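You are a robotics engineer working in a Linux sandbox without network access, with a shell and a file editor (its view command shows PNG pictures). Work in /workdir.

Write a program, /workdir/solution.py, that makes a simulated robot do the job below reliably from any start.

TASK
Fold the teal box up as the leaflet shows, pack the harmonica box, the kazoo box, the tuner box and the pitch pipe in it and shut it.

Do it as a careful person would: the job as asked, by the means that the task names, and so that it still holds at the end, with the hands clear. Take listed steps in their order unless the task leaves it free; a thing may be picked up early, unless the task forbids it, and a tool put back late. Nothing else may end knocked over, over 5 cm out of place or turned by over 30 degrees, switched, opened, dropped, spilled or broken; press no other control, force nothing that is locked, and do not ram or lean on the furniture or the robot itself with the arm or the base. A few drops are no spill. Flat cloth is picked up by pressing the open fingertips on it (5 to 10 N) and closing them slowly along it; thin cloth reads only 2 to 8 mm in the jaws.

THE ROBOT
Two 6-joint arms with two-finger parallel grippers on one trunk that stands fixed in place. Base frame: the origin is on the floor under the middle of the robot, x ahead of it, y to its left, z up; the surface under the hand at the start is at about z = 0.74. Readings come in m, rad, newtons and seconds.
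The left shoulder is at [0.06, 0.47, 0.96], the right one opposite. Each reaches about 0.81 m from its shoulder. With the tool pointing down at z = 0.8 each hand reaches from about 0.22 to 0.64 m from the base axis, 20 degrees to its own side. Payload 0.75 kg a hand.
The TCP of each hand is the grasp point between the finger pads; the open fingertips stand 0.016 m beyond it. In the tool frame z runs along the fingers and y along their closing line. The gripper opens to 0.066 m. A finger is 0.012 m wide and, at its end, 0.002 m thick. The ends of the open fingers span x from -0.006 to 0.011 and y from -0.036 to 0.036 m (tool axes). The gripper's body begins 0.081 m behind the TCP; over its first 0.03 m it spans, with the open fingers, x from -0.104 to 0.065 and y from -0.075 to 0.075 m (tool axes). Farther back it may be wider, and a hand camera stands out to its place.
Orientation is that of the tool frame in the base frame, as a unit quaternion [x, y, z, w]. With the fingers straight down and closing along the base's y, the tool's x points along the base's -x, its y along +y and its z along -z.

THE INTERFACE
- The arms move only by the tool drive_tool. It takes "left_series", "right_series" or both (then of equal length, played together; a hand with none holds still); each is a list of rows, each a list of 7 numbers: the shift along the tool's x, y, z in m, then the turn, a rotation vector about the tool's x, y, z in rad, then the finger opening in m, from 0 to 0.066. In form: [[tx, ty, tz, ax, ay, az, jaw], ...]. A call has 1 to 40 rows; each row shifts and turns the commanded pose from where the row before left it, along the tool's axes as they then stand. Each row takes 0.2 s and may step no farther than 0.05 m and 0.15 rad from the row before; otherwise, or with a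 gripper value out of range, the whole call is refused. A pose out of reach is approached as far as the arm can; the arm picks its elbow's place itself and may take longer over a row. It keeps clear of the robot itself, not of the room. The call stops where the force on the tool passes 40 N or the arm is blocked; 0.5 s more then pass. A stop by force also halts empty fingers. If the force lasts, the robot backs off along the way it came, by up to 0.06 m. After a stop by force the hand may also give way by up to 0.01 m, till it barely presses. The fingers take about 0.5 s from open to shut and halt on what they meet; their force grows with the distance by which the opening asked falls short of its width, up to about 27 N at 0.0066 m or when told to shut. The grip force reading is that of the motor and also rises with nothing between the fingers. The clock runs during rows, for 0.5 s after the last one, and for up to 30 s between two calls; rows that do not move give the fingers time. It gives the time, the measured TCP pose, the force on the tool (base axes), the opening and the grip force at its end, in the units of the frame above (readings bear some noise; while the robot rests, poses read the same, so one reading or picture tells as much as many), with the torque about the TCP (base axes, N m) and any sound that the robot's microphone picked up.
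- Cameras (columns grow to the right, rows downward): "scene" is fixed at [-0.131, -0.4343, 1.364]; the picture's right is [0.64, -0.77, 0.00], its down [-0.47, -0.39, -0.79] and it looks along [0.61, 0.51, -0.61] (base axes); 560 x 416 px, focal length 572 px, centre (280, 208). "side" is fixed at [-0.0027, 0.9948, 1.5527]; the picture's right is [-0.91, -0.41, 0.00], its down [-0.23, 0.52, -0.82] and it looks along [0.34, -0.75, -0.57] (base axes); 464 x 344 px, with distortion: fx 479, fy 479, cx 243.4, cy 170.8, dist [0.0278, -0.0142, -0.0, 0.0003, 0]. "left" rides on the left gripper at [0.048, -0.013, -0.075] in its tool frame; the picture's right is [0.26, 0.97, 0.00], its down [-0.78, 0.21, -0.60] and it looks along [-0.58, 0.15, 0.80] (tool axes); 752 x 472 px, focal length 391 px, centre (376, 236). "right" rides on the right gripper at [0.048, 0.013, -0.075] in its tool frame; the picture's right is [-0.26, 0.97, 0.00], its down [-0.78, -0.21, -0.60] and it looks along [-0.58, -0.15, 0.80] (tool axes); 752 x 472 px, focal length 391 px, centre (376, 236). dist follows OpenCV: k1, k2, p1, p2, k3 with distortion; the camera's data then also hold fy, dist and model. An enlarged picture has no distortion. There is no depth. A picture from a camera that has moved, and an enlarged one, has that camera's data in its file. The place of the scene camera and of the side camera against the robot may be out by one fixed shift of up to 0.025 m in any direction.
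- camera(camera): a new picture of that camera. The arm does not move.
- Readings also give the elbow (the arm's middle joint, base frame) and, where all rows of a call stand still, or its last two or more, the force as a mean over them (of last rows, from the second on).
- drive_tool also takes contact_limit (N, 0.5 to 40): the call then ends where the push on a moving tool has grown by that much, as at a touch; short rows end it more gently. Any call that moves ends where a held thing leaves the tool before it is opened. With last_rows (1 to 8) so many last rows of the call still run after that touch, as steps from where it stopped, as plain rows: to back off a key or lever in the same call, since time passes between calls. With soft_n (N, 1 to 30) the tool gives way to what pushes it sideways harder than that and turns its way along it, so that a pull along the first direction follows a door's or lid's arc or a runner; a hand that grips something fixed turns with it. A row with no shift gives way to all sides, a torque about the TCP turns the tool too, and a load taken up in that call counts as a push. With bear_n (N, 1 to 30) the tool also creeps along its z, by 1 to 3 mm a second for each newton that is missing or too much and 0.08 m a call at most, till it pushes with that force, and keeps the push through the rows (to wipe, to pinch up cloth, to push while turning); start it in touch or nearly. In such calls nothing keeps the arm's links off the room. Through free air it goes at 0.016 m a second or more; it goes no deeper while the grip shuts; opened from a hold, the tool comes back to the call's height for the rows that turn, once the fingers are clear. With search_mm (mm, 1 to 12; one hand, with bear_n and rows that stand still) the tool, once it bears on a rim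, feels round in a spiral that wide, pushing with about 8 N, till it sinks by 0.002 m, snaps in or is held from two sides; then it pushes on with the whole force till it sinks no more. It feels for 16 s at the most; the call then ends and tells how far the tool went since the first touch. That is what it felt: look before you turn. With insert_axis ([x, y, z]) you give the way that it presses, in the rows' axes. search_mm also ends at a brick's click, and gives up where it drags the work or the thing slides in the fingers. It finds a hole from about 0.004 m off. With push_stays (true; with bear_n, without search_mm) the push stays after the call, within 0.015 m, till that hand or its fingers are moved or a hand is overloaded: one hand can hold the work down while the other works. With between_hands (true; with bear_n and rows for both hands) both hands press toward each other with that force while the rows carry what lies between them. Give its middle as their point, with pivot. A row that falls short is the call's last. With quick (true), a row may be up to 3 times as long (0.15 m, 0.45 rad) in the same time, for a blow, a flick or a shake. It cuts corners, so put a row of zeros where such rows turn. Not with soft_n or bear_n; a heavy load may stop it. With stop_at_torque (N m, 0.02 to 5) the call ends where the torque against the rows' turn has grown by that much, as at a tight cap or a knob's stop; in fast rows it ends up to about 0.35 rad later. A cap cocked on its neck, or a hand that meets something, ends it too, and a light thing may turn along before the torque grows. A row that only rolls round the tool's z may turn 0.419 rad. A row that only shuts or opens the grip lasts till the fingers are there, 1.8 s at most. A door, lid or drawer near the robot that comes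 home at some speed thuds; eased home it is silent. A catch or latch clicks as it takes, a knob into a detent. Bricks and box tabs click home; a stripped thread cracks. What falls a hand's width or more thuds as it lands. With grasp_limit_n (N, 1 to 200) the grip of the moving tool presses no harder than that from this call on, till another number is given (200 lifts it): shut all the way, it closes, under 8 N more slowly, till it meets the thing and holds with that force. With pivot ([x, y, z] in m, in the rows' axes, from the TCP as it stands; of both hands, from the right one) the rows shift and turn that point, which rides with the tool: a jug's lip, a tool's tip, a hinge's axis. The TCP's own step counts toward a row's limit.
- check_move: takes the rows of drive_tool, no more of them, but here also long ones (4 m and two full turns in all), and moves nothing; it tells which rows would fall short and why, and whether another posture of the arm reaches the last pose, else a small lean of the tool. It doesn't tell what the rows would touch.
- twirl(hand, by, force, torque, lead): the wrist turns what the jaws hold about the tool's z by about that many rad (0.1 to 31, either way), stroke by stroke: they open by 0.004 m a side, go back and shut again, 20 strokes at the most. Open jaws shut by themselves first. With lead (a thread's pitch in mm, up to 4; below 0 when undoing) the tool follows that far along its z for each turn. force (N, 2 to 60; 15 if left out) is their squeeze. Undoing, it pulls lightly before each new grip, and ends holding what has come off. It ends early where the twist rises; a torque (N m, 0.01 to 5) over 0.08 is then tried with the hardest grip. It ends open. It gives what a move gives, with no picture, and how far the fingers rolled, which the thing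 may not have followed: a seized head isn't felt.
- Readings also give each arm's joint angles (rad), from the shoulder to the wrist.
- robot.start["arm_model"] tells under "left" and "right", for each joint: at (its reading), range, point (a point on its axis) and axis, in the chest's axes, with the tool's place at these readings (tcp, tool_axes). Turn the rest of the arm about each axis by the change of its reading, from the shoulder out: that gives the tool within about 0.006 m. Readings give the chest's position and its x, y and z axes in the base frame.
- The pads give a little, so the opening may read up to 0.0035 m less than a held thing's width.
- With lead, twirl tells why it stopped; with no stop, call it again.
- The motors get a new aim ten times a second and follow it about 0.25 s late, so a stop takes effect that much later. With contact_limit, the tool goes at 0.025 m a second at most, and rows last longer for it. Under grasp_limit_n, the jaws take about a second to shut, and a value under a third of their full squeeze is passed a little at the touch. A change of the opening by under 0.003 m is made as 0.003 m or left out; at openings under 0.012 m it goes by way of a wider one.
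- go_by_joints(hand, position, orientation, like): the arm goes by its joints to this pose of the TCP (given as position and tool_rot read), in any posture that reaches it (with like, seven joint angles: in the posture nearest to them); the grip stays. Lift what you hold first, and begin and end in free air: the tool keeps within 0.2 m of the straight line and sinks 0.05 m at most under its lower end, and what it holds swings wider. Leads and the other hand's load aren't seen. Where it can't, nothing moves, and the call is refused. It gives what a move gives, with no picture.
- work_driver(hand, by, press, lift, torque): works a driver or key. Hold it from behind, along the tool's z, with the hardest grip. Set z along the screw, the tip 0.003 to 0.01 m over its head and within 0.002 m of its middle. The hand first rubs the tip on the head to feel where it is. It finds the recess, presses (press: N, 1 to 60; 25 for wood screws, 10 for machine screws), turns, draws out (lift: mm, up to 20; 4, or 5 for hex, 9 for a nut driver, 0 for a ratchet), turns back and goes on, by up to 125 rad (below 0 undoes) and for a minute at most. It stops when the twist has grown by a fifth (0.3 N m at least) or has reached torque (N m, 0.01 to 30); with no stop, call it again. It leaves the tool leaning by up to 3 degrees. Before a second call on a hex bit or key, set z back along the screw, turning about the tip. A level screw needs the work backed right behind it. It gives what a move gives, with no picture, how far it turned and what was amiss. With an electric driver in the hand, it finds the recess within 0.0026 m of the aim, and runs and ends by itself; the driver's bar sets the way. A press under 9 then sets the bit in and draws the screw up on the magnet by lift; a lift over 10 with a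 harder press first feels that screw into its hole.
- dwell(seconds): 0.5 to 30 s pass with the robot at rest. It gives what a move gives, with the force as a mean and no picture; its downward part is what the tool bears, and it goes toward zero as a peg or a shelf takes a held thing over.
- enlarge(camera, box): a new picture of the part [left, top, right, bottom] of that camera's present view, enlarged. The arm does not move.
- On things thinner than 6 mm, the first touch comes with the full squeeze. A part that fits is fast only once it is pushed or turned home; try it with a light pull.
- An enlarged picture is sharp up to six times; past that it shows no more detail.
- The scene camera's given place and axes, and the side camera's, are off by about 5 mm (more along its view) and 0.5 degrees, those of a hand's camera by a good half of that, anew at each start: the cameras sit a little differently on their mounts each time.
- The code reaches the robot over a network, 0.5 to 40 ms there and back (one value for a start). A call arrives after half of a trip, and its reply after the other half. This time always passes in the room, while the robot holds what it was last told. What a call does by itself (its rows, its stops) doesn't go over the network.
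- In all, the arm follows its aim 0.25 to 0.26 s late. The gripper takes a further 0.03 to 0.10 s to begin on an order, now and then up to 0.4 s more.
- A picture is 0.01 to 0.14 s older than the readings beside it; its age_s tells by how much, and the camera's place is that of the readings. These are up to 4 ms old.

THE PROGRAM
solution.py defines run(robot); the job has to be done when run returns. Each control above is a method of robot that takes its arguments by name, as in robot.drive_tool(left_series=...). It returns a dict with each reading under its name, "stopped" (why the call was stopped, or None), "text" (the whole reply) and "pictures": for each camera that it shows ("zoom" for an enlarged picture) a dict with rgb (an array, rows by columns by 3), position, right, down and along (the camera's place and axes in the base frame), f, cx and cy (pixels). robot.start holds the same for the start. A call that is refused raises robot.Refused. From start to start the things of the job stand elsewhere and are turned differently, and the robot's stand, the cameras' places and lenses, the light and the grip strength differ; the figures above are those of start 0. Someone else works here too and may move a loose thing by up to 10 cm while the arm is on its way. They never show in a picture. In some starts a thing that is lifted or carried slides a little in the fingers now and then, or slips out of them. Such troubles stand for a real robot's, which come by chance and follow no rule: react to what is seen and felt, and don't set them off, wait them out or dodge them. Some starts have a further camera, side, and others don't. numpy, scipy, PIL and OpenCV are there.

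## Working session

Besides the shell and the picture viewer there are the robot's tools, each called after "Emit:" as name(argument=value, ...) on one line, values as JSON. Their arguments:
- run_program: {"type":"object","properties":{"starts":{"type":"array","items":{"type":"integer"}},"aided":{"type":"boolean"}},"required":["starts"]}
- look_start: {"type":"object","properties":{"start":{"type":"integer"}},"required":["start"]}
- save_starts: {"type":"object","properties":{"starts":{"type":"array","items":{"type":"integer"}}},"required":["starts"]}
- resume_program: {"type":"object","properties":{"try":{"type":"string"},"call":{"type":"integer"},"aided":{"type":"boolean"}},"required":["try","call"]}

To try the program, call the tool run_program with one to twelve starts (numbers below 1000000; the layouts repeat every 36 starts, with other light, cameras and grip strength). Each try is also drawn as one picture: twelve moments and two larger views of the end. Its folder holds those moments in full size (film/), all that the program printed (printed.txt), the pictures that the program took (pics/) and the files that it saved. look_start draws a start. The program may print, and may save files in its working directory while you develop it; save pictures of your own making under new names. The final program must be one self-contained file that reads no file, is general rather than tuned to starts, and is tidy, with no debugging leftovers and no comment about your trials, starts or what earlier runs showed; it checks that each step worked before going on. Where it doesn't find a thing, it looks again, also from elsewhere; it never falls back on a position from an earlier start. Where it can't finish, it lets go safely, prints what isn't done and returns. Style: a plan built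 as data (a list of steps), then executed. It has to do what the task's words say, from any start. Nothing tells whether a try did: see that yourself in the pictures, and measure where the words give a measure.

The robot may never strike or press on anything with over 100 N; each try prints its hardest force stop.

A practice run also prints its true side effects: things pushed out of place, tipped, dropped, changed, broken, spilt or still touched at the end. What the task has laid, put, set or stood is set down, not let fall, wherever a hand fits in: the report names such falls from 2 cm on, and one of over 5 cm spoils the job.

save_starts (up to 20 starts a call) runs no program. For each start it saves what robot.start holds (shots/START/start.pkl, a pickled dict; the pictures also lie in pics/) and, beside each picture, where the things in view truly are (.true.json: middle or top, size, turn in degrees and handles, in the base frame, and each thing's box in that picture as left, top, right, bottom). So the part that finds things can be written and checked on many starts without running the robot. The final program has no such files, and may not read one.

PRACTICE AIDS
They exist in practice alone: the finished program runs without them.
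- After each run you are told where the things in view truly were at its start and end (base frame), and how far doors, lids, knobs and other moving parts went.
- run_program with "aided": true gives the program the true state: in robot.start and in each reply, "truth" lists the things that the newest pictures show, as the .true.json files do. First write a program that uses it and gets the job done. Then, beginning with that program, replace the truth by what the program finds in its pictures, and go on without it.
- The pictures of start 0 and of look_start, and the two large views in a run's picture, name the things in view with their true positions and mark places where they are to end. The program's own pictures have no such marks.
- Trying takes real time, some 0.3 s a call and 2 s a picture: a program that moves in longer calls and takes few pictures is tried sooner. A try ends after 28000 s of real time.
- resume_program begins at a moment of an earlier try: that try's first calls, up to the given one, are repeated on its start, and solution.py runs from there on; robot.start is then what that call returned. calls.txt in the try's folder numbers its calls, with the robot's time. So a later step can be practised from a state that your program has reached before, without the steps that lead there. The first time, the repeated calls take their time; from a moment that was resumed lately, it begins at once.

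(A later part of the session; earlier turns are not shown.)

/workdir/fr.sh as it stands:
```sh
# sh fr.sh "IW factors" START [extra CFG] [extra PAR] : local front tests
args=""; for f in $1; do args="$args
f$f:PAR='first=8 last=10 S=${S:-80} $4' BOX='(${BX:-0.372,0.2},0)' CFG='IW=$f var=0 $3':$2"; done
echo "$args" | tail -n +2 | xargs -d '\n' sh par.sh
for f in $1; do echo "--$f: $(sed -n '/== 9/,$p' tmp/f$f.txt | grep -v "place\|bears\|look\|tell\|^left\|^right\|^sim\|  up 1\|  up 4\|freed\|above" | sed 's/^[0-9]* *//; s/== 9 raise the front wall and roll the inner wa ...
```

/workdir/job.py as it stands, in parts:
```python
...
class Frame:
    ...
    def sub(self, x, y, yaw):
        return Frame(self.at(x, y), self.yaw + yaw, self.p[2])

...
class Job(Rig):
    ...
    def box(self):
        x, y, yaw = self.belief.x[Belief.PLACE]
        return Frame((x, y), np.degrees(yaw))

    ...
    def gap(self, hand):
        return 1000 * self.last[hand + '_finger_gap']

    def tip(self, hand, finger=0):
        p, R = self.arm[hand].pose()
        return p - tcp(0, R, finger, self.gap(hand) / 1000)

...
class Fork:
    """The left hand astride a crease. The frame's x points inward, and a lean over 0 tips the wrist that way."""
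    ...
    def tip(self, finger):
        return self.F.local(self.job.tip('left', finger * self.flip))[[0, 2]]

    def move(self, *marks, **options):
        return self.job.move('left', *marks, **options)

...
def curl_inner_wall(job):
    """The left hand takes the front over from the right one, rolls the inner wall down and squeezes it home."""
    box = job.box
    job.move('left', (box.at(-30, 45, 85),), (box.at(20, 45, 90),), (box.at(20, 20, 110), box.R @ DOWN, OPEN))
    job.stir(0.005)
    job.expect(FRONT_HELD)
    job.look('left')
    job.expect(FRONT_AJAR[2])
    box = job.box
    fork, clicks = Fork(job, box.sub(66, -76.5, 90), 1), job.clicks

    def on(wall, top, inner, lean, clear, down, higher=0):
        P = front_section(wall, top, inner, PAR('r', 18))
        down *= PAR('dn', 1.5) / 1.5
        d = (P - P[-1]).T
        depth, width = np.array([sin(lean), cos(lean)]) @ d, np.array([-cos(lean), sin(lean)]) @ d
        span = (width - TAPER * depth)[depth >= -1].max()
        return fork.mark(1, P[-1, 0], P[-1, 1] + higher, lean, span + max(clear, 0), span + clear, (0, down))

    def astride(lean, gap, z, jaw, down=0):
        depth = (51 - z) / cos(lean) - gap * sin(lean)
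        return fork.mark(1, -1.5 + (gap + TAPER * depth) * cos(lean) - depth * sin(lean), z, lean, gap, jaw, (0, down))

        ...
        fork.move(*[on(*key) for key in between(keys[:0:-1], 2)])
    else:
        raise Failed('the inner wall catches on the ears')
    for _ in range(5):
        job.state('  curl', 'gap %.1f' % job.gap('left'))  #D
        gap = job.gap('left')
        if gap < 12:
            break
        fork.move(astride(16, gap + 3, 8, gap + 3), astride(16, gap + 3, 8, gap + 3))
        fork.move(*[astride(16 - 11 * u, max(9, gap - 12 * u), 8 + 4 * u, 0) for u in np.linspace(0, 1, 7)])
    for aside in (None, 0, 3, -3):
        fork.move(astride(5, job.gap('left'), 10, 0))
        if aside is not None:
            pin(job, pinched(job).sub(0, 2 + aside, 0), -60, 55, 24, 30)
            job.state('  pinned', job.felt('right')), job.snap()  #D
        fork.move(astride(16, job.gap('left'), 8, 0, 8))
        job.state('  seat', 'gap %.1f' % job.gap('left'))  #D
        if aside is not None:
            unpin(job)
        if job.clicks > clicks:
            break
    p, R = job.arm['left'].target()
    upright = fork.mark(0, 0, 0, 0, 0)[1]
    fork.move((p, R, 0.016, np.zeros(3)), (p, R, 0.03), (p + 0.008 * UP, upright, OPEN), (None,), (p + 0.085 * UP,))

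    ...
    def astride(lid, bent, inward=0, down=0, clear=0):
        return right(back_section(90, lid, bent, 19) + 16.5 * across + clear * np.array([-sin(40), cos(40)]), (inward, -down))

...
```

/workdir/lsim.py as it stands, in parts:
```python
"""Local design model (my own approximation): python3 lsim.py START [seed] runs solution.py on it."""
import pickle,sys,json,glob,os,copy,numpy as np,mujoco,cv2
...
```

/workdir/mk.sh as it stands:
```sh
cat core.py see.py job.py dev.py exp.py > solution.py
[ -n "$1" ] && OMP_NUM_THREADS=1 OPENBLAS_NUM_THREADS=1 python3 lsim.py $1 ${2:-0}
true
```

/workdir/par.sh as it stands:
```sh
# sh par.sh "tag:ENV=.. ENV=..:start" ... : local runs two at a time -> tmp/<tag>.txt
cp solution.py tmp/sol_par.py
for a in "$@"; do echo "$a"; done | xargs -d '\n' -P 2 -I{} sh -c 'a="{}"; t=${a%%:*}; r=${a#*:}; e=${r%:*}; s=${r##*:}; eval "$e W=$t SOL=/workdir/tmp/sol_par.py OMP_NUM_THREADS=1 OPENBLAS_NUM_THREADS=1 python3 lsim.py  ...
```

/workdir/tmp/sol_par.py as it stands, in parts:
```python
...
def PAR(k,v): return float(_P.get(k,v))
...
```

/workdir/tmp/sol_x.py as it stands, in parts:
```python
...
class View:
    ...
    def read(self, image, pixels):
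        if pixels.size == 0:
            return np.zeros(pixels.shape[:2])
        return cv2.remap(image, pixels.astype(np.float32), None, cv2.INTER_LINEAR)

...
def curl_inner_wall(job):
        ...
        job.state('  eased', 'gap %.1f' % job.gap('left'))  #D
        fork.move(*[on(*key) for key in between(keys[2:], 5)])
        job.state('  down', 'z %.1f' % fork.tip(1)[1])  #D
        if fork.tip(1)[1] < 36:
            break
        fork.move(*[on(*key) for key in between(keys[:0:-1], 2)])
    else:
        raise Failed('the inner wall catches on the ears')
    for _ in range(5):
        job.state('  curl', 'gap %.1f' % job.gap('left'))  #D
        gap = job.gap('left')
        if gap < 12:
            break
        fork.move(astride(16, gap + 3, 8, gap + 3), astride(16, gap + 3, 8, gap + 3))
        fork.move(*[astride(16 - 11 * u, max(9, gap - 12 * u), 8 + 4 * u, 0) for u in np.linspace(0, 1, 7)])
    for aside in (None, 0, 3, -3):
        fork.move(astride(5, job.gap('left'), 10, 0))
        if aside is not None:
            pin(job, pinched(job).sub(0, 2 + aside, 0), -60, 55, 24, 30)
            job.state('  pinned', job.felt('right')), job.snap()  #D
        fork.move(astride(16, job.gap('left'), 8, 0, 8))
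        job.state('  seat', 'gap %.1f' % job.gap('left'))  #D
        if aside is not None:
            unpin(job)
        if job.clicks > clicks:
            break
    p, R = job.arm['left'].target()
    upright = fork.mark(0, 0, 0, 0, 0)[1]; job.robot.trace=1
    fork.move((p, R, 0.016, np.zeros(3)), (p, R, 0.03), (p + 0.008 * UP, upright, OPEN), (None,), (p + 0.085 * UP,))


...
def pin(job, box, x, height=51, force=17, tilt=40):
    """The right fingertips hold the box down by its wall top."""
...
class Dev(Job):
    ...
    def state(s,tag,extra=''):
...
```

```bash
cd /workdir && for p in "r=30 dn=1" "r=24 dn=1.25"; do echo "#### $p"; CUT=620 sh fr.sh "0.94 0.92 0.90 0.88 0.86 0.84" 7 "" "$p" | sed 's/.*;taken/taken/'; done; sh par.sh "a12:PAR='last=10 r=24 dn=1.25' CFG='var=0.03 IW=1.03':12" "a17:PAR='last=10 r=24 dn=1.25' CFG='var=0.03 IW=1.03':17"; for s in 12 17; do sed -n '/taken/,/TROUBLE/p' tmp/a$s.txt | grep -v "look\|place" | cut -c1-150 | head -12; done
```

```text
#### r=30 dn=1
taken IW=41 gap 41.5;eased gap 41.2;down FW=90 LF=92 WT=92 IW=65 z 11.9;curl gap 27.8;curl WT=67 IW=114 gap 8.4; click;seat WT=85 IW=96 gap 15.3;| END FW=89 LF=90 WT=81 IW=99 ;
taken WT=49 IW=52 gap 41.6;eased gap 41.3;down FW=90 LF=92 WT=59 IW=99 z 12.9;curl gap 27.3;curl tilt2 IW=120 gap 8.2;seat WT=63 gap 15.6;pinned;seat gap 14.8;pinned tilt2;seat WT=58 IW=122 gap 15.0;STOP;pinned tilt1;seat gap 14.6;| tilt12 FW=90 LF=90 WT=57 IW=123 ;TROUBLE tilt12 seat_tabs:1387 | bear:846 | go:823 | travel:240 | posture:126 | ik:106 Unreachable('left arm: joint at its end [ 0.83 -0.08 2.51 -0. 0.72 4.74]')
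taken IW=62 gap 41.2;eased gap 41.3;down FW=90 LF=92 WT=41 IW=110 z 17.4;curl gap 30.2;curl tilt1 WT=50 IW=123 gap 13.3;curl tilt1 WT=55 gap 8.1;seat gap 15.4;pinned tilt2;seat WT=59 gap 14.9;pinned tilt2;seat gap 14.7;pinned tilt1;seat gap 14.4;| tilt11 FW=90 LF=90 WT=55 IW=125 ;TROUBLE tilt11 seat_tabs:1387 | bear:846 | go:823 | travel:240 | posture:126 | ik:106 Unreachable('left arm: joint at its end [ 0.83 -0.09 2.52 -0. 0.72 4.73]')
taken IW=73 gap 40.8;eased gap 41.1;down FW=89 IW=113 z 23.4;curl gap 31.7;curl WT=43 IW=119 gap 18.8;curl WT=57 IW=123 gap 8.5;seat WT=61 IW=119 gap 14.6;pinned;seat WT=77 IW=104 gap 15.0; click;| END FW=89 LF=90 WT=73 IW=106 ;
taken IW=81 gap 40.6;eased gap 40.8;down FW=89 IW=115 z 28.0;curl gap 32.0;curl WT=36 gap 23.6;curl WT=51 IW=125 gap 10.6;seat WT=62 IW=118 gap 14.5;pinned;seat WT=74 IW=107 gap 14.9; click;| END FW=89 LF=90 WT=72 IW=107 ;
taken IW=88 gap 40.5;eased gap 40.6;down FW=89 WT=22 IW=116 z 29.2;curl gap 32.2;curl WT=33 gap 24.8;curl WT=44 IW=122 gap 15.9;curl WT=54 IW=125 gap 8.4;seat WT=58 IW=122 gap 14.4;pinned;seat WT=65 IW=115 gap 14.9;pinned;seat WT=72 IW=109 gap 15.2;pinned;seat WT=65 IW=115 gap 15.4;TROUBLE('the inner wall is not in its slots')
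#### r=24 dn=1.25
taken IW=41 gap 36.7;eased WT=63 gap 34.8;down FW=90 WT=90 IW=67 z 15.3;curl gap 25.5;curl WT=68 IW=113 gap 8.4; click;seat WT=87 IW=95 gap 15.2;| END FW=89 LF=90 WT=81 IW=98 ;
taken WT=53 IW=50 gap 36.3;eased gap 34.8;down FW=90 LF=92 WT=83 IW=78 z 14.0;curl gap 24.5;curl WT=64 IW=116 gap 8.3; click;seat WT=79 IW=102 gap 15.4;| END FW=89 LF=90 WT=78 IW=101 ;
taken WT=42 IW=61 gap 36.3;eased gap 34.9;down FW=90 LF=92 WT=49 IW=108 z 17.4;curl gap 25.7;curl tilt2 WT=59 IW=121 gap 8.1;seat gap 15.5;pinned tilt1;seat WT=59 IW=121 gap 14.7;pinned tilt2;seat gap 14.9;pinned tilt1;seat gap 14.4;| tilt11 FW=90 LF=90 WT=56 IW=124 ;TROUBLE tilt11 seat_tabs:1387 | bear:846 | go:823 | travel:240 | posture:126 | ik:106 Unreachable('left arm: joint at its end [ 0.83 -0.09 2.52 -0. 0.72 4.73]')
taken IW=73 gap 36.3;eased IW=77 gap 34.8;down FW=90 LF=91 WT=34 IW=112 z 25.7;curl gap 27.8;curl WT=51 IW=123 gap 12.1;curl WT=55 gap 8.2;seat WT=61 IW=120 gap 14.7;pinned; click;seat WT=78 IW=103 gap 15.1;| END FW=89 LF=90 WT=73 IW=106 ;
taken IW=82 gap 36.3;eased WT=18 IW=89 gap 34.4;down FW=90 WT=30 IW=116 z 26.0;curl gap 28.4;curl WT=47 IW=121 gap 15.4;curl WT=56 IW=124 gap 8.3;seat WT=60 IW=120 gap 14.6;pinned;seat WT=74 IW=107 gap 15.0;pinned; click;seat WT=81 IW=100 gap 15.3;| END FW=89 LF=90 WT=73 IW=106 ;
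taken IW=89 gap 36.2;eased IW=95 gap 34.3;down FW=90 WT=29 IW=117 z 25.2;curl gap 28.6;curl WT=48 IW=122 gap 13.9;curl WT=55 gap 8.3;seat WT=59 gap 14.7;pinned;seat WT=73 IW=108 gap 15.0;pinned;seat WT=76 IW=105 gap 15.2; click;| END FW=89 LF=90 WT=72 IW=107 ;
506   taken LS=82 RS=82 WT=61 IW=16 gap 36.4 l F[ 1 -2 16] miss[ 1 -1  7] r F[-1 -1  8] miss[1 0 0]
514   eased WT=67 gap 33.3
518   down LS=90 RS=90 LF=91 RF=91 WT=93 IW=54 z 31.2
518   curl gap 23.8
521   curl WT=66 IW=114 gap 8.7
   SOUND heard: click
522   seat WT=87 IW=94 gap 14.7
    tell [np.int64(111), np.int64(138), np.int64(119), np.int64(179)]
532 == 10 press the tabs home box 376,234,0 LS=89 RS=89 FW=89 LF=90 RF=90 WT=81 IW=98 
539   bears WT=90 IW=90 left z 52.6 push 29 F [ 0. -0. 35.]
547   bears left z 52.4 push 29 F [-2.  3. 40.]
553 == END box 376,234,0 LS=89 RS=89 FW=89 LF=90 RF=90 WT=83 IW=97 
514   taken LS=86 RS=86 IW=13 gap 37.2 l F[ 2 -3 15] miss[-1 -1  4] r F[0 1 6] miss[-1  0  0]
522   eased FW=85 LF=99 RF=99 WT=80 gap 34.5
525   down LS=90 RS=90 FW=89 LF=90 RF=90 WT=95 IW=62 z 21.8
525   curl gap 24.6
528   curl box 358,240,0 WT=67 IW=113 gap 8.7
   SOUND heard: click
530   seat WT=88 IW=94 gap 14.9
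    tell [np.int64(111), np.int64(142), np.int64(123), np.int64(179)]
539 == 10 press the tabs home box 358,240,0 LS=89 RS=89 FW=89 LF=90 RF=90 WT=82 IW=98 
546   bears WT=90 IW=89 left z 52.5 push 29 F [-0.  0. 38.]
553   bears left z 52.2 push 29 F [ 1. -1. 37.]
559 == END box 358,240,0 LS=89 RS=89 FW=89 LF=90 RF=90 WT=84 IW=96 
```

```bash
cd /workdir && for s in 11 15 14 49; do echo "## $s"; sed -n '/== 8/,/== 10/p' runs/050_start$s/log.txt | grep -v "place\|touch" | cut -c1-150 | head -34; done
```

```text
## 11
463 == 8 bend the inner wall box 374,195,1 LS=81 RS=85 LF=76 RF=77 LB=-6 RB=-13 
468 look38 l 178/193 | IW=-0~0.5 sd0.9 err -3,2,-0 
489   fold 38 WT=25 IW=18 gap 55.1 of 56.4
496 look39 l 191/199 box 371,198,0 WT=6 IW=2 | IW=8~0.5 sd0.9 err -2,2,0 
519   fold 54 WT=29 IW=30 gap 53.2 of 56.6
526 look40 l 154/161 WT=9 IW=10 | IW=18~0.4 sd0.9 err -2,3,0 
526 == 9 raise the front wall and roll the inner wall over box 370,200,0 LS=81 RS=85 LF=76 RF=77 LB=-6 RB=-12 WT=9 IW=10 
531 look41 l 112/113 | LS=81~0.2 sd0.6 err -2,3,0 
543 look42 l 109/109 box 377,191,0 | LS=81~0.3 sd1.1 err -1,4,-0 
548 look43 l 165/186 | FW=0~0.3 IW=19~1.1 sd0.8 err -2,4,0 
558   bears left z 6.5 push 23 F [-1. -2. 24.]
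568   up 14,37 FW=14 WT=26 IW=26 r F[ 1 -1 -9] miss[ 3 -2  3]
570   up 42,36 RS=82 FW=43 r F[ -6 -15   3] miss[ 4 -4 -1]
571   up 16,20 FW=17 WT=12 IW=12 r F[1 3 6] miss[ 0 -1  0]
576   up 41,36 FW=51 RF=80 WT=18 IW=17 r F[ -7 -14   4] miss[3 2 2]
578   up 88,36 LS=76 RS=79 FW=93 LF=102 RF=105 WT=22 r F[ -7 -14   6] miss[1 0 1]
580   up 87,55 LF=109 RF=118 WT=32 IW=25 r F[ -5 -12  10] miss[0 1 1]
581   up 84,84 LS=79 RF=110 WT=48 r F[-3 -7 17] miss[0 1 6]
590 look44 l 42/42 LF=105 RF=106 IW=22 |  sd2.4 err -2,5,-0 IW+30 LS+7 LF-14 RF-15
591   freed r F[4 9 1] miss[1 0 2]
596   above RF=104 r F[4 7 0] miss[ 1 -1  3]
597   taken LS=82 RS=82 WT=52 IW=35 gap 41.4 l F[ 6 -5 10] miss[1 0 4] r F[3 7 0] miss[ 1 -1  3]
605   eased LF=102 IW=39 gap 41.8
609   down box 372,205,0 LS=87 RS=87 FW=89 LF=90 RF=90 IW=111 z 6.5
609   curl gap 24.7
613   curl box 379,197,0 tilt2 WT=58 IW=121 gap 8.4
614   seat gap 14.8
616   seat gap 14.1
618   seat box 377,200,-1 gap 14.1
    tell [np.int64(-120), np.int64(-152), np.int64(-143), np.int64(-186)]
628 look46 l BAD 0/152 box 256,214,-10 tilt8 | FW=90~2.0 sd3.8 err 120,-16,10 
632 look47 l BAD 12/170 box 187,76,34 tilt5 | FW=90~11.5 sd2.6 err 189,122,-34 
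638 look48 l BAD 1/211 box 220,303,-35 tilt5 BW=-3 | FW=90~11.5 sd3.8 err 156,-105,35 
spot box [ 0.12  -0.012  0.   ] 32 0.371
## 15
476 == 8 bend the inner wall box 377,197,1 LS=82 RS=84 LF=77 RF=77 LB=-8 RB=-10 
481 look38 l 188/193 | IW=-0~0.5 sd0.9 err -8,1,1 
503   fold 38 box 376,200,1 WT=19 IW=19 gap 48.5 of 58.0
509 look39 l 182/186 WT=5 IW=4 | IW=9~0.5 sd0.9 err -8,2,0 
531   fold 53 WT=22 IW=36 gap 51.8 of 55.1
538 look40 l 166/171 box 375,203,1 WT=7 IW=14 | IW=20~0.4 sd0.9 err -9,2,0 
538 == 9 raise the front wall and roll the inner wall over box 375,203,1 LS=82 RS=84 LF=77 RF=77 LB=-8 RB=-10 WT=7 IW=14 
543 look41 l 114/115 | LS=82~0.2 sd0.6 err -9,2,0 
556 look42 l 136/140 box 383,192,1 | LS=81~0.3 sd1.2 err -7,1,-0 
561 look43 l 181/213 | FW=-0~0.3 IW=21~1.1 sd0.9 err -8,1,-0 
570   bears left z 5.5 push 23 F [-2. -1. 24.]
581   up 13,39 FW=17 WT=19 IW=28 r F[-1 -2 -9] miss[0 0 2]
583   up 42,38 FW=42 r F[ -7 -16   1] miss[ 3 -1  0]
585   up 16,22 FW=18 WT=9 IW=15 r F[2 4 4] miss[0 0 0]
589   up 41,38 RS=80 FW=48 WT=14 IW=21 r F[ -7 -15   3] miss[3 1 0]
591   up 88,38 LS=77 FW=91 LF=94 RF=94 WT=17 IW=24 r F[ -7 -12   8] miss[ 2  0 -1]
592   up 87,55 LF=104 RF=105 WT=21 IW=29 r F[-6 -9 11] miss[0 1 1]
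594   up 84,84 LS=80 FW=87 LF=97 RF=96 WT=47 IW=36 r F[-4 -8 17] miss[ 0 -1  4]
603 look44 l 37/39 FW=90 WT=41 IW=27 |  sd2.5 err -7,4,-0 IW+33 LS+6
604   freed r F[-1 -1  0] miss[0 0 4]
608   above box 386,191,1 FW=87 LF=92 RF=91 WT=43 IW=30 r F[3 6 2] miss[ 3 -1  5]
610   taken LS=83 RS=83 FW=91 LF=96 RF=96 WT=50 IW=46 gap 41.8 l F[ 3 -3  7] miss[ 1  1 -1] r F[3 5 1] miss[ 3 -1  5]
618   eased IW=53 gap 41.4
   STOP stopped in row 7 (left hand): the held thing left the tool; the commanded pose is now the measured one
   STOP stopped in row 6 (left hand): the held thing left the tool; the commanded pose is now the measured one
624   down box 383,200,0 LS=87 RS=87 LF=90 RF=90 IW=111 z 9.3
624   curl gap 27.4
   STOP stopped in row 1 (left hand): the held thing left the tool; the commanded pose is now the measured one
629   curl box 387,197,0 tilt2 WT=58 IW=121 gap 8.5
631   seat gap 14.8
633   seat box 384,197,0 gap 14.4
635   seat WT=60 gap 14.1
    tell [np.int64(-118), np.int64(-149), np.int64(-141), np.int64(-184)]
646 look46 l BAD 0/152 box 263,210,-8 tilt7 | FW=90~2.0 sd3.9 err 113,-15,9 
## 14
505 == 8 bend the inner wall box 375,194,0 LS=83 RS=85 LF=76 RF=76 LB=-8 RB=-12 
510 look41 l 165/181 | IW=-0~0.5 sd0.8 err -5,1,0 
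528   fold 38 WT=25 IW=19 gap 55.7 of 56.9
534 look42 l 186/201 box 374,197,0 WT=6 IW=3 | IW=9~0.5 sd0.8 err -5,1,0 
556   fold 57 WT=31 IW=33 gap 55.4 of 58.2
563 look43 l 161/178 WT=10 IW=12 | IW=21~0.5 sd0.8 err -5,1,1 
563 == 9 raise the front wall and roll the inner wall over box 373,198,-1 LS=83 RS=85 LF=76 RF=76 LB=-8 RB=-12 WT=10 IW=12 
568 look44 l 109/111 | LS=83~0.2 sd0.6 err -5,2,1 
583 look45 l 132/134 box 378,192,-1 | LS=83~0.3 sd1.3 err -4,1,1 
587 look46 l 165/217 | FW=-0~0.3 IW=22~1.1 sd0.7 err -5,1,1 
598   bears left z 5.9 push 23 F [-1.  0. 24.]
609   up 13,40 FW=14 WT=26 IW=26 r F[ 0 -3 -9] miss[ 4 -1  1]
610   up 42,39 RS=82 FW=42 r F[ -6 -15   3] miss[ 4 -2 -1]
612   up 16,23 FW=16 WT=12 IW=13 r F[2 2 4] miss[ 0 -1 -3]
617   up 41,39 LS=80 FW=48 WT=19 IW=18 r F[ -7 -12   4] miss[ 3 -1  1]
619   up 88,39 LS=77 RS=78 FW=93 LF=102 RF=103 WT=22 r F[ -6 -13   8] miss[1 1 0]
620   up 87,55 LF=106 RF=109 WT=29 IW=25 r F[-5 -9 11] miss[0 1 1]
622   up 84,84 LS=87 RS=87 FW=86 LF=93 RF=92 WT=74 IW=32 r F[-3 -5 11] miss[-1 -2 -1]
631 look47 l 37/48 FW=80 LF=89 RF=89 WT=85 IW=24 |  sd2.4 err -5,-2,1 IW-9
632   freed r F[ 2  5 -1] miss[-1  1  3]
637   above r F[ 2  5 -1] miss[-1  1  4]
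639   taken gap 40.5 l F[-2  2  4] miss[-1 -2  2] r F[ 3  4 -1] miss[-1  1  4]
647   eased WT=81 gap 40.5
   STOP stopped in row 15 (left hand): the held thing left the tool; the commanded pose is now the measured one
651   down box 376,195,0 LS=90 RS=90 FW=89 WT=97 IW=61 z 14.9
651   curl gap 25.3
654   curl box 386,186,1 WT=70 IW=110 gap 9.0
   SOUND heard: click, click
656   seat WT=81 IW=99 gap 14.3
    tell [np.int64(85), np.int64(-56), np.int64(-54), np.int64(-48)]
666 look49 l 156/158 box 386,189,1 | FW=90~0.8 sd0.7 err -5,2,1 
666 == 10 press the tabs home box 386,189,1 LS=89 RS=90 FW=90 LF=90 RF=90 LB=-8 RB=-11 WT=81 IW=98 
## 49
483 == 8 bend the inner wall box 378,195,-1 LS=83 RS=86 LF=77 RF=77 LB=-10 RB=-12 
488 look38 l 182/189 | IW=-0~0.5 sd0.9 err -5,1,0 
510   fold 38 WT=23 IW=16 gap 52.6 of 59.2
517 look39 l 183/192 box 378,199,-2 WT=7 IW=2 | IW=9~0.5 sd0.9 err -5,1,1 
539   fold 53 WT=39 IW=18 gap 54.0 of 55.8
546 look40 l 165/173 box 375,209,-2 WT=14 IW=3 | IW=17~0.4 sd0.9 err -6,2,0 
546 == 9 raise the front wall and roll the inner wall over box 375,209,-2 LS=83 RS=86 LF=77 RF=76 LB=-10 RB=-12 WT=14 IW=3 
550 look41 l 106/108 | LS=83~0.2 sd0.6 err -5,2,0 
562 look42 l 132/134 box 379,193,0 | LS=83~0.3 sd1.2 err -5,2,0 
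567 look43 l 182/223 | FW=0~0.3 IW=17~1.1 sd0.8 err -5,1,0 
579   bears left z 6.0 push 23 F [-4. -0. 24.]
590   up 14,36 FW=13 WT=37 IW=15 r F[ 3  0 -7] miss[3 2 5]
592   up 42,35 RS=82 FW=41 r F[ -7 -15   2] miss[2 0 2]
594   up 16,19 FW=17 WT=17 IW=5 r F[1 2 4] miss[ 0 -1  0]
598   up 41,35 LS=80 FW=48 WT=26 IW=9 r F[ -4 -12   4] miss[2 1 1]
600   up 88,35 LS=78 RS=79 FW=92 LF=96 RF=96 r F[ -5 -11   5] miss[1 0 1]
602   up 87,55 LF=101 RF=102 WT=39 IW=13 r F[ -5 -10  10] miss[0 2 2]
604   up 84,84 LS=90 RS=90 FW=82 LF=89 RF=89 WT=92 IW=16 r F[-2 -5 12] miss[-7  0 -5]
612 look44 l 38/38 |  sd2.4 err -4,-0,0 IW-6
614   freed r F[0 0 3] miss[-3  1  0]
618   above IW=13 r F[0 1 4] miss[-3  1  0]
620   taken gap 41.0 l F[ 3 -3  2] miss[-3 -1 -5] r F[0 0 4] miss[-3  1  0]
628   eased gap 41.0
632   down box 377,197,-1 FW=90 IW=69 z 11.9
632   curl gap 24.2
636   curl box 383,191,0 WT=70 IW=110 gap 9.1
   SOUND heard: click, click
637   seat box 385,188,0 WT=81 IW=100 gap 14.9
    tell [np.int64(97), np.int64(-56), np.int64(-50), np.int64(-58)]
647 look46 l 160/163 box 384,191,0 | FW=89~0.6 sd0.8 err -4,2,1 
647 == 10 press the tabs home box 384,191,0 LS=89 RS=89 FW=90 LF=90 RF=90 LB=-10 RB=-12 WT=81 IW=98 
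```

```bash
cd /workdir && python - <<'E'
s=open('solution.py').read()
s=s.replace("    for _ in range(5):\n        job.state('  curl'","    job.robot.trace=1\n    for _ in range(5):\n        job.state('  curl'")
s=s.replace("        if aside is not None:\n            pin(","        if aside is not None:\n            job.robot.trace=0; pin(")
open('tmp/sol_x.py','w').write(s)
E
sed -n 108,124p lsim.py; PAR='first=8 last=9 S=80 r=30 dn=1' BOX='(0.372,0.2,0)' CFG='IW=0.92 var=0' W=x SOL=/workdir/tmp/sol_x.py python3 lsim.py 7 2>&1 | grep "row " | sed 's/LS=.*FW=\([0-9]*\) WT/FW=\1 WT/; s/ [LR]F\/[^ ]*=[0-9.,]*//g; s/ [LR]F\/inner wall .=[0-9.,]*//g' | cut -c1-260 | head -30
```

```text
            if any(k in a+b for k in('rail','cam','motor','d405','fore')) or (a[:5]=='leftf' and b[:6]=='rightf'):
                if (a,b) not in s.seen: s.seen.add((a,b)); s.events.append('TOUCH %s/%s t%.0f %s'%(a,b,d.time,[s.arm[h].fk(s.q(h))[0].round(2).tolist() for h in HANDS]))
    def latch(s):
        s.latched=True; s.events.append('CLICK')
        for k in('front wall','wall top','inner wall'): s.m.joint(k).stiffness[0]=8; s.m.dof_damping[s.m.joint(k).dofadr[0]]=0.15
        s.m.qpos_spring[s.cq[6:9]]=np.pi/2
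    def wrench(s,h):
        p,R,J=s.arm[h].jacobian(s.q(h)); i=s.act[h]
        a=s.m.joint(h+'0').dofadr[0]; tau=s.d.actuator_force[i:i+6]-KP*0.1*s.d.qvel[a:a+6]; Jw=J[:3,:3]+np.cross(J[3:,:3].T,-0.2*R[:,2]).T
        F=-np.linalg.solve(Jw.T,tau[:3])*[.6,.6,1]; return np.r_[F,-np.linalg.solve(J[3:,3:].T,tau[3:])+np.cross(-0.2*R[:,2],F)*0]
    def contacts(s,pat='f'):
        out={}; f=np.zeros(6); m,d=s.m,s.d
        for i in range(d.ncon):
            c=d.contact[i]; a,b=m.geom(c.geom1).name,m.geom(c.geom2).name; mujoco.mj_contactForce(m,d,i,f)
            k='table' if 'table' in a+b and 'f1' not in a+b and 'f-1' not in a+b else SH.get(a,a)+'/'+SH.get(b,b)
            if f[0]>0.05 and 'board' not in a+b: out[k]=out.get(k,0)+np.array([f[0],np.hypot(f[1],f[2])])
        return ' '.join('%s=%.1f,%.1f'%(k,*v) for k,v in out.items() if v[0]>0.5)
  row 0 t123.7 FW=88 WT=62 IW=103 gap 26.5 table=7.6,3.4 IW/leftf1=3.3,2.3 inner wall 1/leftf1=3.3,2.3
  row 1 t123.9 FW=88 WT=60 IW=102 gap 31.8 table=19.1,8.6 base/leftf1=20.5,8.7 FW/leftf-1=6.1,4.3 inner wall 1/leftf1=3.8,2.6
  row 2 t124.1 FW=89 WT=59 IW=102 gap 32.1 table=18.1,8.1 base/leftf1=24.0,7.8 FW/leftf-1=7.3,5.1 inner wall 1/leftf1=6.8,1.3
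  row 0 t125.1 FW=90 WT=60 IW=120 gap 16.6 table=6.7,3.0 FW/leftf-1=26.9,13.5 inner wall 1/leftf1=26.8,10.9
  row 1 t125.3 FW=90 WT=60 IW=120 gap 15.0 table=5.3,2.4 FW/leftf-1=22.6,15.8 inner wall 1/leftf1=23.1,14.4
  row 2 t125.5 FW=90 WT=60 IW=120 BW=3 gap 12.5 table=6.7,3.0 FW/leftf-1=25.2,10.6 inner wall 1/leftf1=27.7,6.6
  row 3 t125.7 FW=90 WT=60 IW=120 BW=4 gap 10.5 table=6.7,3.0 FW/leftf-1=25.2,12.9 inner wall 1/leftf1=27.4,8.7
  row 4 t125.9 FW=90 WT=60 IW=120 BW=4 gap 8.7 table=6.5,2.8 FW/leftf-1=24.9,16.8 inner wall 1/leftf1=26.9,11.5
  row 5 t126.1 FW=90 WT=60 IW=120 BW=3 gap 8.2 FW/leftf-1=26.5,1.6 IW/leftf1=1.1,0.5 inner wall 1/leftf1=25.6,1.3
  row 6 t126.3 FW=90 WT=60 IW=120 gap 8.2 FW/leftf-1=26.5,8.4 IW/leftf1=1.7,1.2 inner wall 1/leftf1=24.5,7.4
  row 0 t127.0 FW=90 WT=60 IW=120 gap 8.2 FW/leftf-1=27.0,1.3 IW/leftf1=2.8,0.7 inner wall 1/leftf1=24.4,0.7
  row 0 t127.7 FW=90 WT=62 IW=118 gap 10.1 table=11.1,2.2 FW/leftf-1=31.0,11.7 inner wall 1/leftf1=29.6,20.7
  row 1 t127.9 FW=91 WT=63 IW=118 gap 14.0 table=30.1,12.0 base/leftf1=13.5,9.4 FW/leftf-1=25.7,17.2 inner wall 1/leftf1=35.1,20.7
  row 0 t128.6 FW=90 WT=61 IW=119 gap 12.8 table=7.2,3.2 base/leftf1=13.5,9.4 FW/leftf-1=27.3,19.1 inner wall 1/leftf1=40.3,5.5
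  row 1 t128.8 FW=90 WT=59 IW=121 BW=2 gap 7.9 base/leftf1=2.7,1.5 FW/leftf-1=27.7,8.9 inner wall 1/leftf1=28.7,12.2
   STOP force 40 row 3/3 base/leftf1=18.4,4.9 FW/leftf-1=26.9,2.8 WT/rightf1=16.3,4.4 WT/rightf-1=8.1,3.5 IW/leftf1=1.
```

```bash
cd /workdir && python - <<'E'
s=open('job.py').read()
s=s.replace("""        fork.move(astride(16, gap + 3, 8, gap + 3), astride(16, gap + 3, 8, gap + 3))
        fork.move(*[astride(16 - 11 * u, max(9, gap - 12 * u), 8 + 4 * u, 0) for u in np.linspace(0, 1, 7)])
""","""        fork.move(astride(16, gap + 3, cz, gap + 3), astride(16, gap + 3, cz, gap + 3))
        job.state('  low', 'z %.1f' % fork.tip(1)[1])  #D
        fork.move(*[astride(16 - 11 * u, max(9, gap - 12 * u), cz + 4 * u, 0) for u in np.linspace(0, 1, 7)])
""")
s=s.replace("""        fork.move(astride(5, job.gap('left'), 10, 0))
""","""        fork.move(astride(5, job.gap('left'), cz + 2, 0))
""")
s=s.replace("""        fork.move(astride(16, job.gap('left'), 8, 0, 8))
        job.state('  seat', 'gap %.1f' % job.gap('left'))  #D""","""        fork.move(astride(16, job.gap('left'), cz, 0, 8))
        job.state('  seat', 'gap %.1f z %.1f' % (job.gap('left'), fork.tip(1)[1]))  #D""")
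s=s.replace("""    fork, clicks = Fork(job, box.sub(66, -76.5, 90), 1), job.clicks
""","""    fork, clicks = Fork(job, box.sub(66, -76.5, 90), 1), job.clicks
    cz = PAR('cz', 8)
""")
open('job.py','w').write(s)
E
sh mk.sh; for p in "r=30 dn=1 cz=8" "r=30 dn=1 cz=13" "r=30 dn=1 cz=18"; do echo "#### $p"; CUT=720 sh fr.sh "1.2 1.05 0.92 0.90 0.87 0.84" 7 "" "$p" | sed 's/.*;down/down/; s/TROUBLE.*/TROUBLE/'; done
```

```text
#### r=30 dn=1 cz=8
down FW=89 LF=90 WT=95 IW=61 z 16.0;curl gap 27.8;low IW=64 z 8.7;curl WT=67 IW=114 gap 8.4; click;seat WT=89 IW=92 gap 15.2 z 10.6;| END FW=89 LF=90 WT=86 IW=93 ;
down FW=89 LF=90 WT=95 IW=63 z 14.5;curl gap 27.5;low WT=91 IW=67 z 8.5;curl WT=68 IW=113 gap 8.4; click;seat WT=88 IW=93 gap 15.3 z 9.8;| END FW=89 LF=90 WT=84 IW=96 ;
down FW=90 LF=92 WT=59 IW=99 z 12.9;curl gap 27.3;low IW=104 z 3.7;curl tilt2 IW=120 gap 8.2;seat WT=63 gap 15.6 z 1.9;pinned;seat gap 14.8 z 1.4;pinned tilt2;seat WT=58 IW=122 gap 15.0 z 1.0;STOP;pinned tilt1;seat gap 14.6 z 1.0;| tilt12 FW=90 LF=90 WT=57 IW=123 ;TROUBLE
down FW=90 LF=92 WT=41 IW=110 z 17.4;curl gap 30.2;low WT=44 z 7.0;curl tilt1 WT=50 IW=123 gap 13.3;low tilt3 BW=3 z 10.5;curl tilt1 BW=0 WT=55 gap 8.1;seat gap 15.4 z 1.4;pinned tilt2;seat WT=59 gap 14.9 z 1.1;pinned tilt2;seat gap 14.7 z 0.9;pinned tilt1;seat gap 14.4 z 0.8;| tilt11 FW=90 LF=90 WT=55 IW=125 ;TROUBLE
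down FW=89 IW=115 z 24.5;curl gap 32.2;low WT=37 z 15.4;curl WT=40 IW=118 gap 21.2;low WT=46 z 17.4;curl WT=58 IW=122 gap 8.4;seat WT=62 IW=118 gap 14.5 z 15.1;pinned;seat WT=77 IW=104 gap 15.1 z 11.1; click;| END FW=89 LF=90 WT=73 IW=107 ;
down FW=89 WT=22 IW=116 z 29.2;curl gap 32.2;low WT=32 z 20.1;curl gap 24.8;low WT=38 z 21.4;curl WT=44 IW=122 gap 15.9;low WT=50 z 18.1;curl WT=54 IW=125 gap 8.4;seat WT=58 IW=122 gap 14.4 z 16.4;pinned;seat WT=65 IW=115 gap 14.9 z 11.8;pinned;seat WT=72 IW=109 gap 15.2 z 7.0;pinned;seat WT=65 IW=115 gap 15.4 z 3.7;TROUBLE
#### r=30 dn=1 cz=13
down FW=89 LF=90 WT=95 IW=61 z 16.0;curl gap 27.8;low z 12.4;curl WT=73 IW=93 gap 17.0;low WT=77 IW=90 z 17.5;curl WT=66 IW=107 gap 12.7;low z 18.1;curl WT=70 IW=111 gap 8.4; click;seat WT=89 IW=92 gap 14.6 z 15.8;| END FW=89 LF=90 WT=86 IW=93 ;
down FW=89 LF=90 WT=95 IW=63 z 14.5;curl gap 27.5;low z 11.7;curl WT=68 IW=113 gap 8.4; click;seat WT=88 IW=93 gap 14.6 z 13.9;| END FW=89 LF=90 WT=84 IW=96 ;
down FW=90 LF=92 WT=59 IW=99 z 12.9;curl gap 27.3;low LF=90 IW=104 z 8.6;curl tilt1 IW=119 gap 8.2;seat WT=65 IW=115 gap 15.1 z 10.0;pinned;seat WT=65 IW=115 gap 14.8 z 8.4;pinned tilt1; click;seat WT=78 IW=103 gap 15.3 z 5.8;| END FW=89 LF=90 WT=77 IW=102 ;
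down FW=90 LF=92 WT=41 IW=110 z 17.4;curl gap 30.2;low WT=44 z 15.6;curl WT=51 IW=121 gap 12.5;low WT=57 z 18.8;curl WT=54 IW=125 gap 8.2;seat WT=59 IW=121 gap 14.1 z 17.2;pinned;seat WT=73 IW=108 gap 14.5 z 14.9;pinned; click;seat WT=78 IW=103 gap 14.5 z 11.5;| END FW=89 LF=90 WT=74 IW=106 ;
down FW=89 IW=115 z 24.5;curl gap 32.2;low WT=31 IW=111 z 23.6;curl IW=117 gap 22.1;low WT=37 z 26.5;curl WT=41 IW=122 gap 16.0;low WT=46 z 23.1;curl WT=54 IW=126 gap 8.4;seat WT=57 IW=123 gap 13.5 z 21.4;pinned;seat WT=71 IW=110 gap 14.2 z 17.1;pinned; click;seat WT=79 IW=102 gap 14.4 z 12.5;| END FW=89 LF=90 WT=71 IW=108 ;
down FW=89 WT=22 IW=116 z 29.2;curl gap 32.2;low WT=26 IW=111 z 28.7;curl IW=116 gap 22.7;low WT=30 z 31.7;curl IW=121 gap 19.3;low WT=37 z 27.0;curl WT=42 IW=124 gap 13.7;low WT=46 z 25.0;curl WT=52 IW=127 gap 8.4;seat WT=55 gap 13.2 z 23.1;pinned;seat WT=66 IW=114 gap 13.8 z 19.3;pinned;seat WT=73 IW=108 gap 14.4 z 14.5;STOP;pinned;seat WT=67 IW=114 gap 14.6 z 10.9;TROUBLE
#### r=30 dn=1 cz=18
down FW=89 LF=90 WT=95 IW=61 z 16.0;curl gap 27.8;low tilt1 z 17.2;curl tilt1 WT=80 IW=84 gap 18.0;low z 19.9;curl WT=73 IW=93 gap 15.7;low WT=79 IW=87 z 22.9;curl WT=74 IW=94 gap 15.1;low WT=79 IW=87 z 25.2;curl WT=74 IW=94 gap 14.6;low WT=78 IW=89 z 25.6;seat WT=73 IW=94 gap 19.7 z 25.2;pinned;seat gap 18.8 z 24.5;STOP;pinned;seat gap 18.4 z 22.2; click;pinned;seat WT=89 IW=92 gap 13.6 z 19.1;| END FW=89 LF=90 WT=87 IW=93 ;
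down FW=89 LF=90 WT=95 IW=63 z 14.5;curl gap 27.5;low tilt2 z 17.1;curl tilt1 WT=70 IW=111 gap 8.4; click;seat WT=88 IW=94 gap 14.3 z 15.6;| END FW=89 LF=90 WT=84 IW=96 ;
down FW=90 LF=92 WT=59 IW=99 z 12.9;curl gap 27.3;low tilt2 IW=103 z 16.8;curl tilt2 IW=120 gap 8.2;seat WT=64 IW=117 gap 14.5 z 13.8;pinned;seat WT=65 IW=116 gap 14.2 z 12.6;pinned tilt2;seat WT=71 IW=109 gap 14.8 z 9.8;STOP;pinned tilt2;seat WT=65 IW=116 gap 15.0 z 7.6;TROUBLE
down FW=90 LF=92 WT=41 IW=110 z 17.4;curl gap 30.2;low tilt1 z 17.7;curl WT=50 IW=121 gap 13.0;low WT=54 z 20.8;curl IW=125 gap 8.3;seat WT=58 IW=122 gap 13.5 z 20.1;pinned;seat WT=72 IW=109 gap 13.9 z 18.4;pinned; click;seat WT=78 IW=103 gap 14.0 z 15.3;| END FW=89 LF=90 WT=73 IW=106 ;
down FW=89 IW=115 z 24.5;curl gap 32.2;low WT=30 IW=111 z 24.8;curl IW=117 gap 21.7;low WT=34 z 29.2;curl IW=122 gap 15.9;low WT=40 z 28.8;curl WT=47 IW=127 gap 10.6;seat WT=56 IW=124 gap 12.6 z 26.6;pinned;seat WT=66 IW=114 gap 13.2 z 23.0;pinned;seat WT=76 IW=105 gap 13.8 z 18.6;pinned;seat WT=71 IW=109 gap 13.9 z 15.7;| END FW=89 LF=90 WT=69 IW=110 ;
down FW=89 WT=22 IW=116 z 29.2;curl gap 32.2;low WT=25 IW=111 z 29.8;curl IW=117 gap 22.0;low WT=28 z 34.5;curl IW=121 gap 17.5;low WT=32 z 33.1;curl IW=125 gap 15.3;low WT=36 z 30.7;curl WT=43 IW=129 gap 10.9;seat WT=53 IW=126 gap 12.2 z 28.1;pinned;seat WT=64 IW=116 gap 13.0 z 24.8;pinned;seat WT=71 IW=110 gap 13.6 z 20.1;pinned;seat WT=69 IW=112 gap 13.9 z 16.9;TROUBLE
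```

```bash
cd /workdir && cat > fr2.sh <<'E'
# sh fr2.sh "IW factors" "PAR" : short form of fr.sh
CUT=2000 sh fr.sh "$1" ${ST:-7} "$3" "$2" | python3 -c "
import sys,re
for l in sys.stdin:
    z=re.findall(r'down[^;]* z ([\d.]+)',l); lows=re.findall(r'low[^;]* z ([\d.]+)',l); pre=l.split('click')[0]
    print(l.split(':')[0],'down',z,'low',lows,'pins',pre.count('pinned'),'CLICK' if 'click' in l else 'none',re.findall(r'END.*(WT=\d+)',l),'TROUBLE'*('TROUBLE' in l),'stops',l.count('STOP'))"
E
for p in "r=24 dn=1.1 cz=12" "r=27 dn=1 cz=12" "r=24 dn=1.25 cz=10"; do echo "#### $p"; sh fr2.sh "1.2 1.05 0.95 0.93 0.915 0.90 0.88 0.86" "$p"; done
```

```text
#### r=24 dn=1.1 cz=12
--1.2 down ['20.4'] low ['13.7', '18.0', '19.1', '18.5'] pins 0 CLICK ['WT=86']  stops 0
--1.05 down ['19.0'] low ['13.2'] pins 0 CLICK ['WT=84']  stops 0
--0.95 down ['17.4'] low ['12.1'] pins 0 CLICK ['WT=82']  stops 0
--0.93 down ['15.7'] low ['10.8'] pins 0 CLICK ['WT=80']  stops 0
--0.915 down ['15.5'] low ['6.1'] pins 1 CLICK ['WT=78']  stops 0
--0.90 down ['18.9'] low ['9.4'] pins 2 CLICK ['WT=75']  stops 0
--0.88 down ['26.1'] low ['16.5', '18.8'] pins 2 CLICK ['WT=74']  stops 0
--0.86 down ['26.5'] low ['17.6', '19.8'] pins 2 CLICK ['WT=73']  stops 0
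#### r=27 dn=1 cz=12
--1.2 down ['18.2'] low ['11.4', '16.0'] pins 0 CLICK ['WT=86']  stops 0
--1.05 down ['16.9'] low ['11.3'] pins 0 CLICK ['WT=84']  stops 0
--0.95 down ['15.4'] low ['10.4'] pins 0 CLICK ['WT=82']  stops 0
--0.93 down ['13.8'] low ['9.2'] pins 0 CLICK ['WT=80']  stops 0
--0.915 down ['14.0'] low ['4.2'] pins 3 none [] TROUBLE stops 1
--0.90 down ['18.3'] low ['11.1'] pins 3 none ['WT=74']  stops 1
--0.88 down ['23.6'] low ['17.0', '19.6'] pins 2 CLICK ['WT=74']  stops 0
--0.86 down ['24.0'] low ['19.0', '21.2'] pins 2 CLICK ['WT=73']  stops 0
#### r=24 dn=1.25 cz=10
--1.2 down ['18.9'] low ['12.7', '16.8'] pins 0 CLICK ['WT=86']  stops 0
--1.05 down ['17.3'] low ['11.7'] pins 0 CLICK ['WT=84']  stops 0
--0.95 down ['16.0'] low ['10.7'] pins 0 CLICK ['WT=82']  stops 0
--0.93 down ['14.2'] low ['9.4'] pins 0 CLICK ['WT=80']  stops 0
--0.915 down ['14.0'] low ['5.0'] pins 0 CLICK ['WT=78']  stops 0
--0.90 down ['17.4'] low ['6.8'] pins 3 none [] TROUBLE stops 1
--0.88 down ['25.7'] low ['14.4', '16.9'] pins 1 CLICK ['WT=72']  stops 0
--0.86 down ['26.0'] low ['15.2', '17.6'] pins 1 CLICK ['WT=71']  stops 0
```

```bash
cd /workdir && for r in runs/050_* runs/048_*; do echo $r $(sed -n '/== 9/,/== 10/p' $r/log.txt | grep -E "up 84|taken|down|curl|heard|seat" | head -9 | sed 's/^[0-9]* *//; s/ [LR][SFB]=-*[0-9]*//g; s/ [lr] F\[[^]]*\] miss\[[^]]*\]//g; s/box [-0-9,]*//; s/SOUND heard://' | tr '\n' ';' | cut -c1-230); done
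```

```text
runs/050_start1 up 84,84 FW=82 WT=94;taken gap 41.0;down FW=89 WT=95 IW=64 z 12.9;curl gap 24.5;curl WT=68 IW=112 gap 8.5; click, click;seat WT=82 IW=99 gap 14.5;
runs/050_start10 up 84,84 FW=83 WT=93;taken gap 40.5;down FW=89 WT=97 IW=61 z 11.3;curl gap 26.9;curl WT=70 IW=110 gap 9.0; click, click;seat WT=80 IW=100 gap 15.2;
runs/050_start11 up 84,84 WT=48;taken WT=52 IW=35 gap 41.4;down FW=89 IW=111 z 6.5;curl gap 24.7;curl tilt2 WT=58 IW=121 gap 8.4;seat gap 14.8;seat gap 14.1;seat gap 14.1;
runs/050_start14 up 84,84 FW=86 WT=74 IW=32;taken gap 40.5;down FW=89 WT=97 IW=61 z 14.9;curl gap 25.3;curl WT=70 IW=110 gap 9.0; click, click;seat WT=81 IW=99 gap 14.3;
runs/050_start15 up 84,84 FW=87 WT=47 IW=36;taken FW=91 WT=50 IW=46 gap 41.8;down IW=111 z 9.3;curl gap 27.4;curl tilt2 WT=58 IW=121 gap 8.5;seat gap 14.8;seat gap 14.4;seat WT=60 gap 14.1;
runs/050_start18 up 84,84 WT=68;taken gap 40.3;down IW=67 z 11.6;curl gap 24.9;curl tilt1 FW=90 WT=70 IW=110 gap 8.7; click, click;seat WT=80 IW=100 gap 14.8;
runs/050_start2 up 84,84 WT=53;taken gap 40.5;down WT=98 IW=59 z 10.3;curl gap 27.2;curl tilt1 WT=71 IW=109 gap 8.5; click, click;seat WT=80 IW=100 gap 15.0;
runs/050_start43 up 84,84 FW=81 WT=93;taken WT=90 gap 40.5;down FW=89 IW=64 z 11.8;curl gap 25.7;curl WT=70 IW=110 gap 8.8; click, click;seat WT=80 IW=100 gap 14.5;
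runs/050_start48 up 84,84 WT=71;taken WT=88 gap 40.3;down WT=98 IW=59 z 13.2;curl gap 26.2;curl WT=72 IW=108 gap 8.8; click, click;seat WT=80 IW=100 gap 15.0;
runs/050_start49 up 84,84 FW=82 WT=92 IW=16;taken gap 41.0;down FW=90 IW=69 z 11.9;curl gap 24.2;curl WT=70 IW=110 gap 9.1; click, click;seat WT=81 IW=100 gap 14.9;
runs/050_start52 up 84,84 FW=83 WT=94;taken gap 41.0;down FW=90 WT=90 IW=68 z 15.3;curl gap 23.5;curl WT=69 IW=111 gap 9.0; click, click;seat WT=82 IW=99 gap 14.5;
runs/050_start53 up 84,84 FW=84 WT=83 IW=27;taken gap 40.8;down FW=89 WT=97 IW=61 z 12.5;curl gap 25.7;curl tilt1 WT=70 IW=111 gap 8.6;seat WT=78 IW=103 gap 14.8; click, click;seat gap 14.8;
runs/048_start1 up 84,84 FW=92 WT=40 IW=14 ;taken FW=83 WT=93 gap 43.0;down FW=89 WT=98 IW=60 z 14.4;curl gap 27.0;curl WT=69 IW=111 gap 9.0; click, click;
runs/048_start12
runs/048_start13 up 84,84 FW=86 WT=95 ;taken WT=98 IW=13 gap 43.1;down FW=89 WT=98 IW=60 z 9.7;curl gap 27.7;curl WT=72 IW=108 gap 8.7; click, click;
runs/048_start16
runs/048_start17
runs/048_start3 up 84,84 FW=82 WT=94 ;taken gap 42.0;down WT=97 IW=61 z 8.8;curl gap 27.2;curl FW=90 WT=72 IW=108 gap 8.6; click, click;
runs/048_start4 up 84,84 FW=84 WT=95 ;taken IW=11 gap 43.1;down FW=89 WT=97 IW=61 z 10.0;curl gap 28.1;curl WT=69 IW=111 gap 8.9; click, click;
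runs/048_start5 up 84,84 FW=83 WT=93 IW=13 ;taken gap 43.0;down FW=89 WT=97 IW=56 z 21.4;curl gap 26.7;curl WT=69 IW=111 gap 9.0; click, click;
runs/048_start6 up 84,84 FW=84 WT=94 ;taken IW=15 gap 42.9;down FW=89 WT=97 IW=60 z 10.2;curl gap 28.2;curl WT=71 IW=109 gap 8.8; click, click;
runs/048_start7 up 84,84 FW=89 WT=48 IW=36 ;taken FW=86 WT=81 gap 41.8;down tilt7 WT=72 IW=56 z 43.5;down FW=90 WT=94 IW=66 z 13.1;curl gap 27.8;curl WT=70 IW=110 gap 9.0; click, click;
runs/048_start8 up 84,84 FW=84 WT=88 IW=26 ;taken gap 42.1;down FW=89 WT=97 IW=61 z 11.3;curl gap 27.4;curl WT=71 IW=110 gap 9.1; click, click;
runs/048_start9 up 84,84 FW=84 WT=94 ;taken IW=14 gap 43.1;down FW=89 WT=97 IW=61 z 9.3;curl gap 28.2;curl WT=71 IW=109 gap 8.7; click, click;
```

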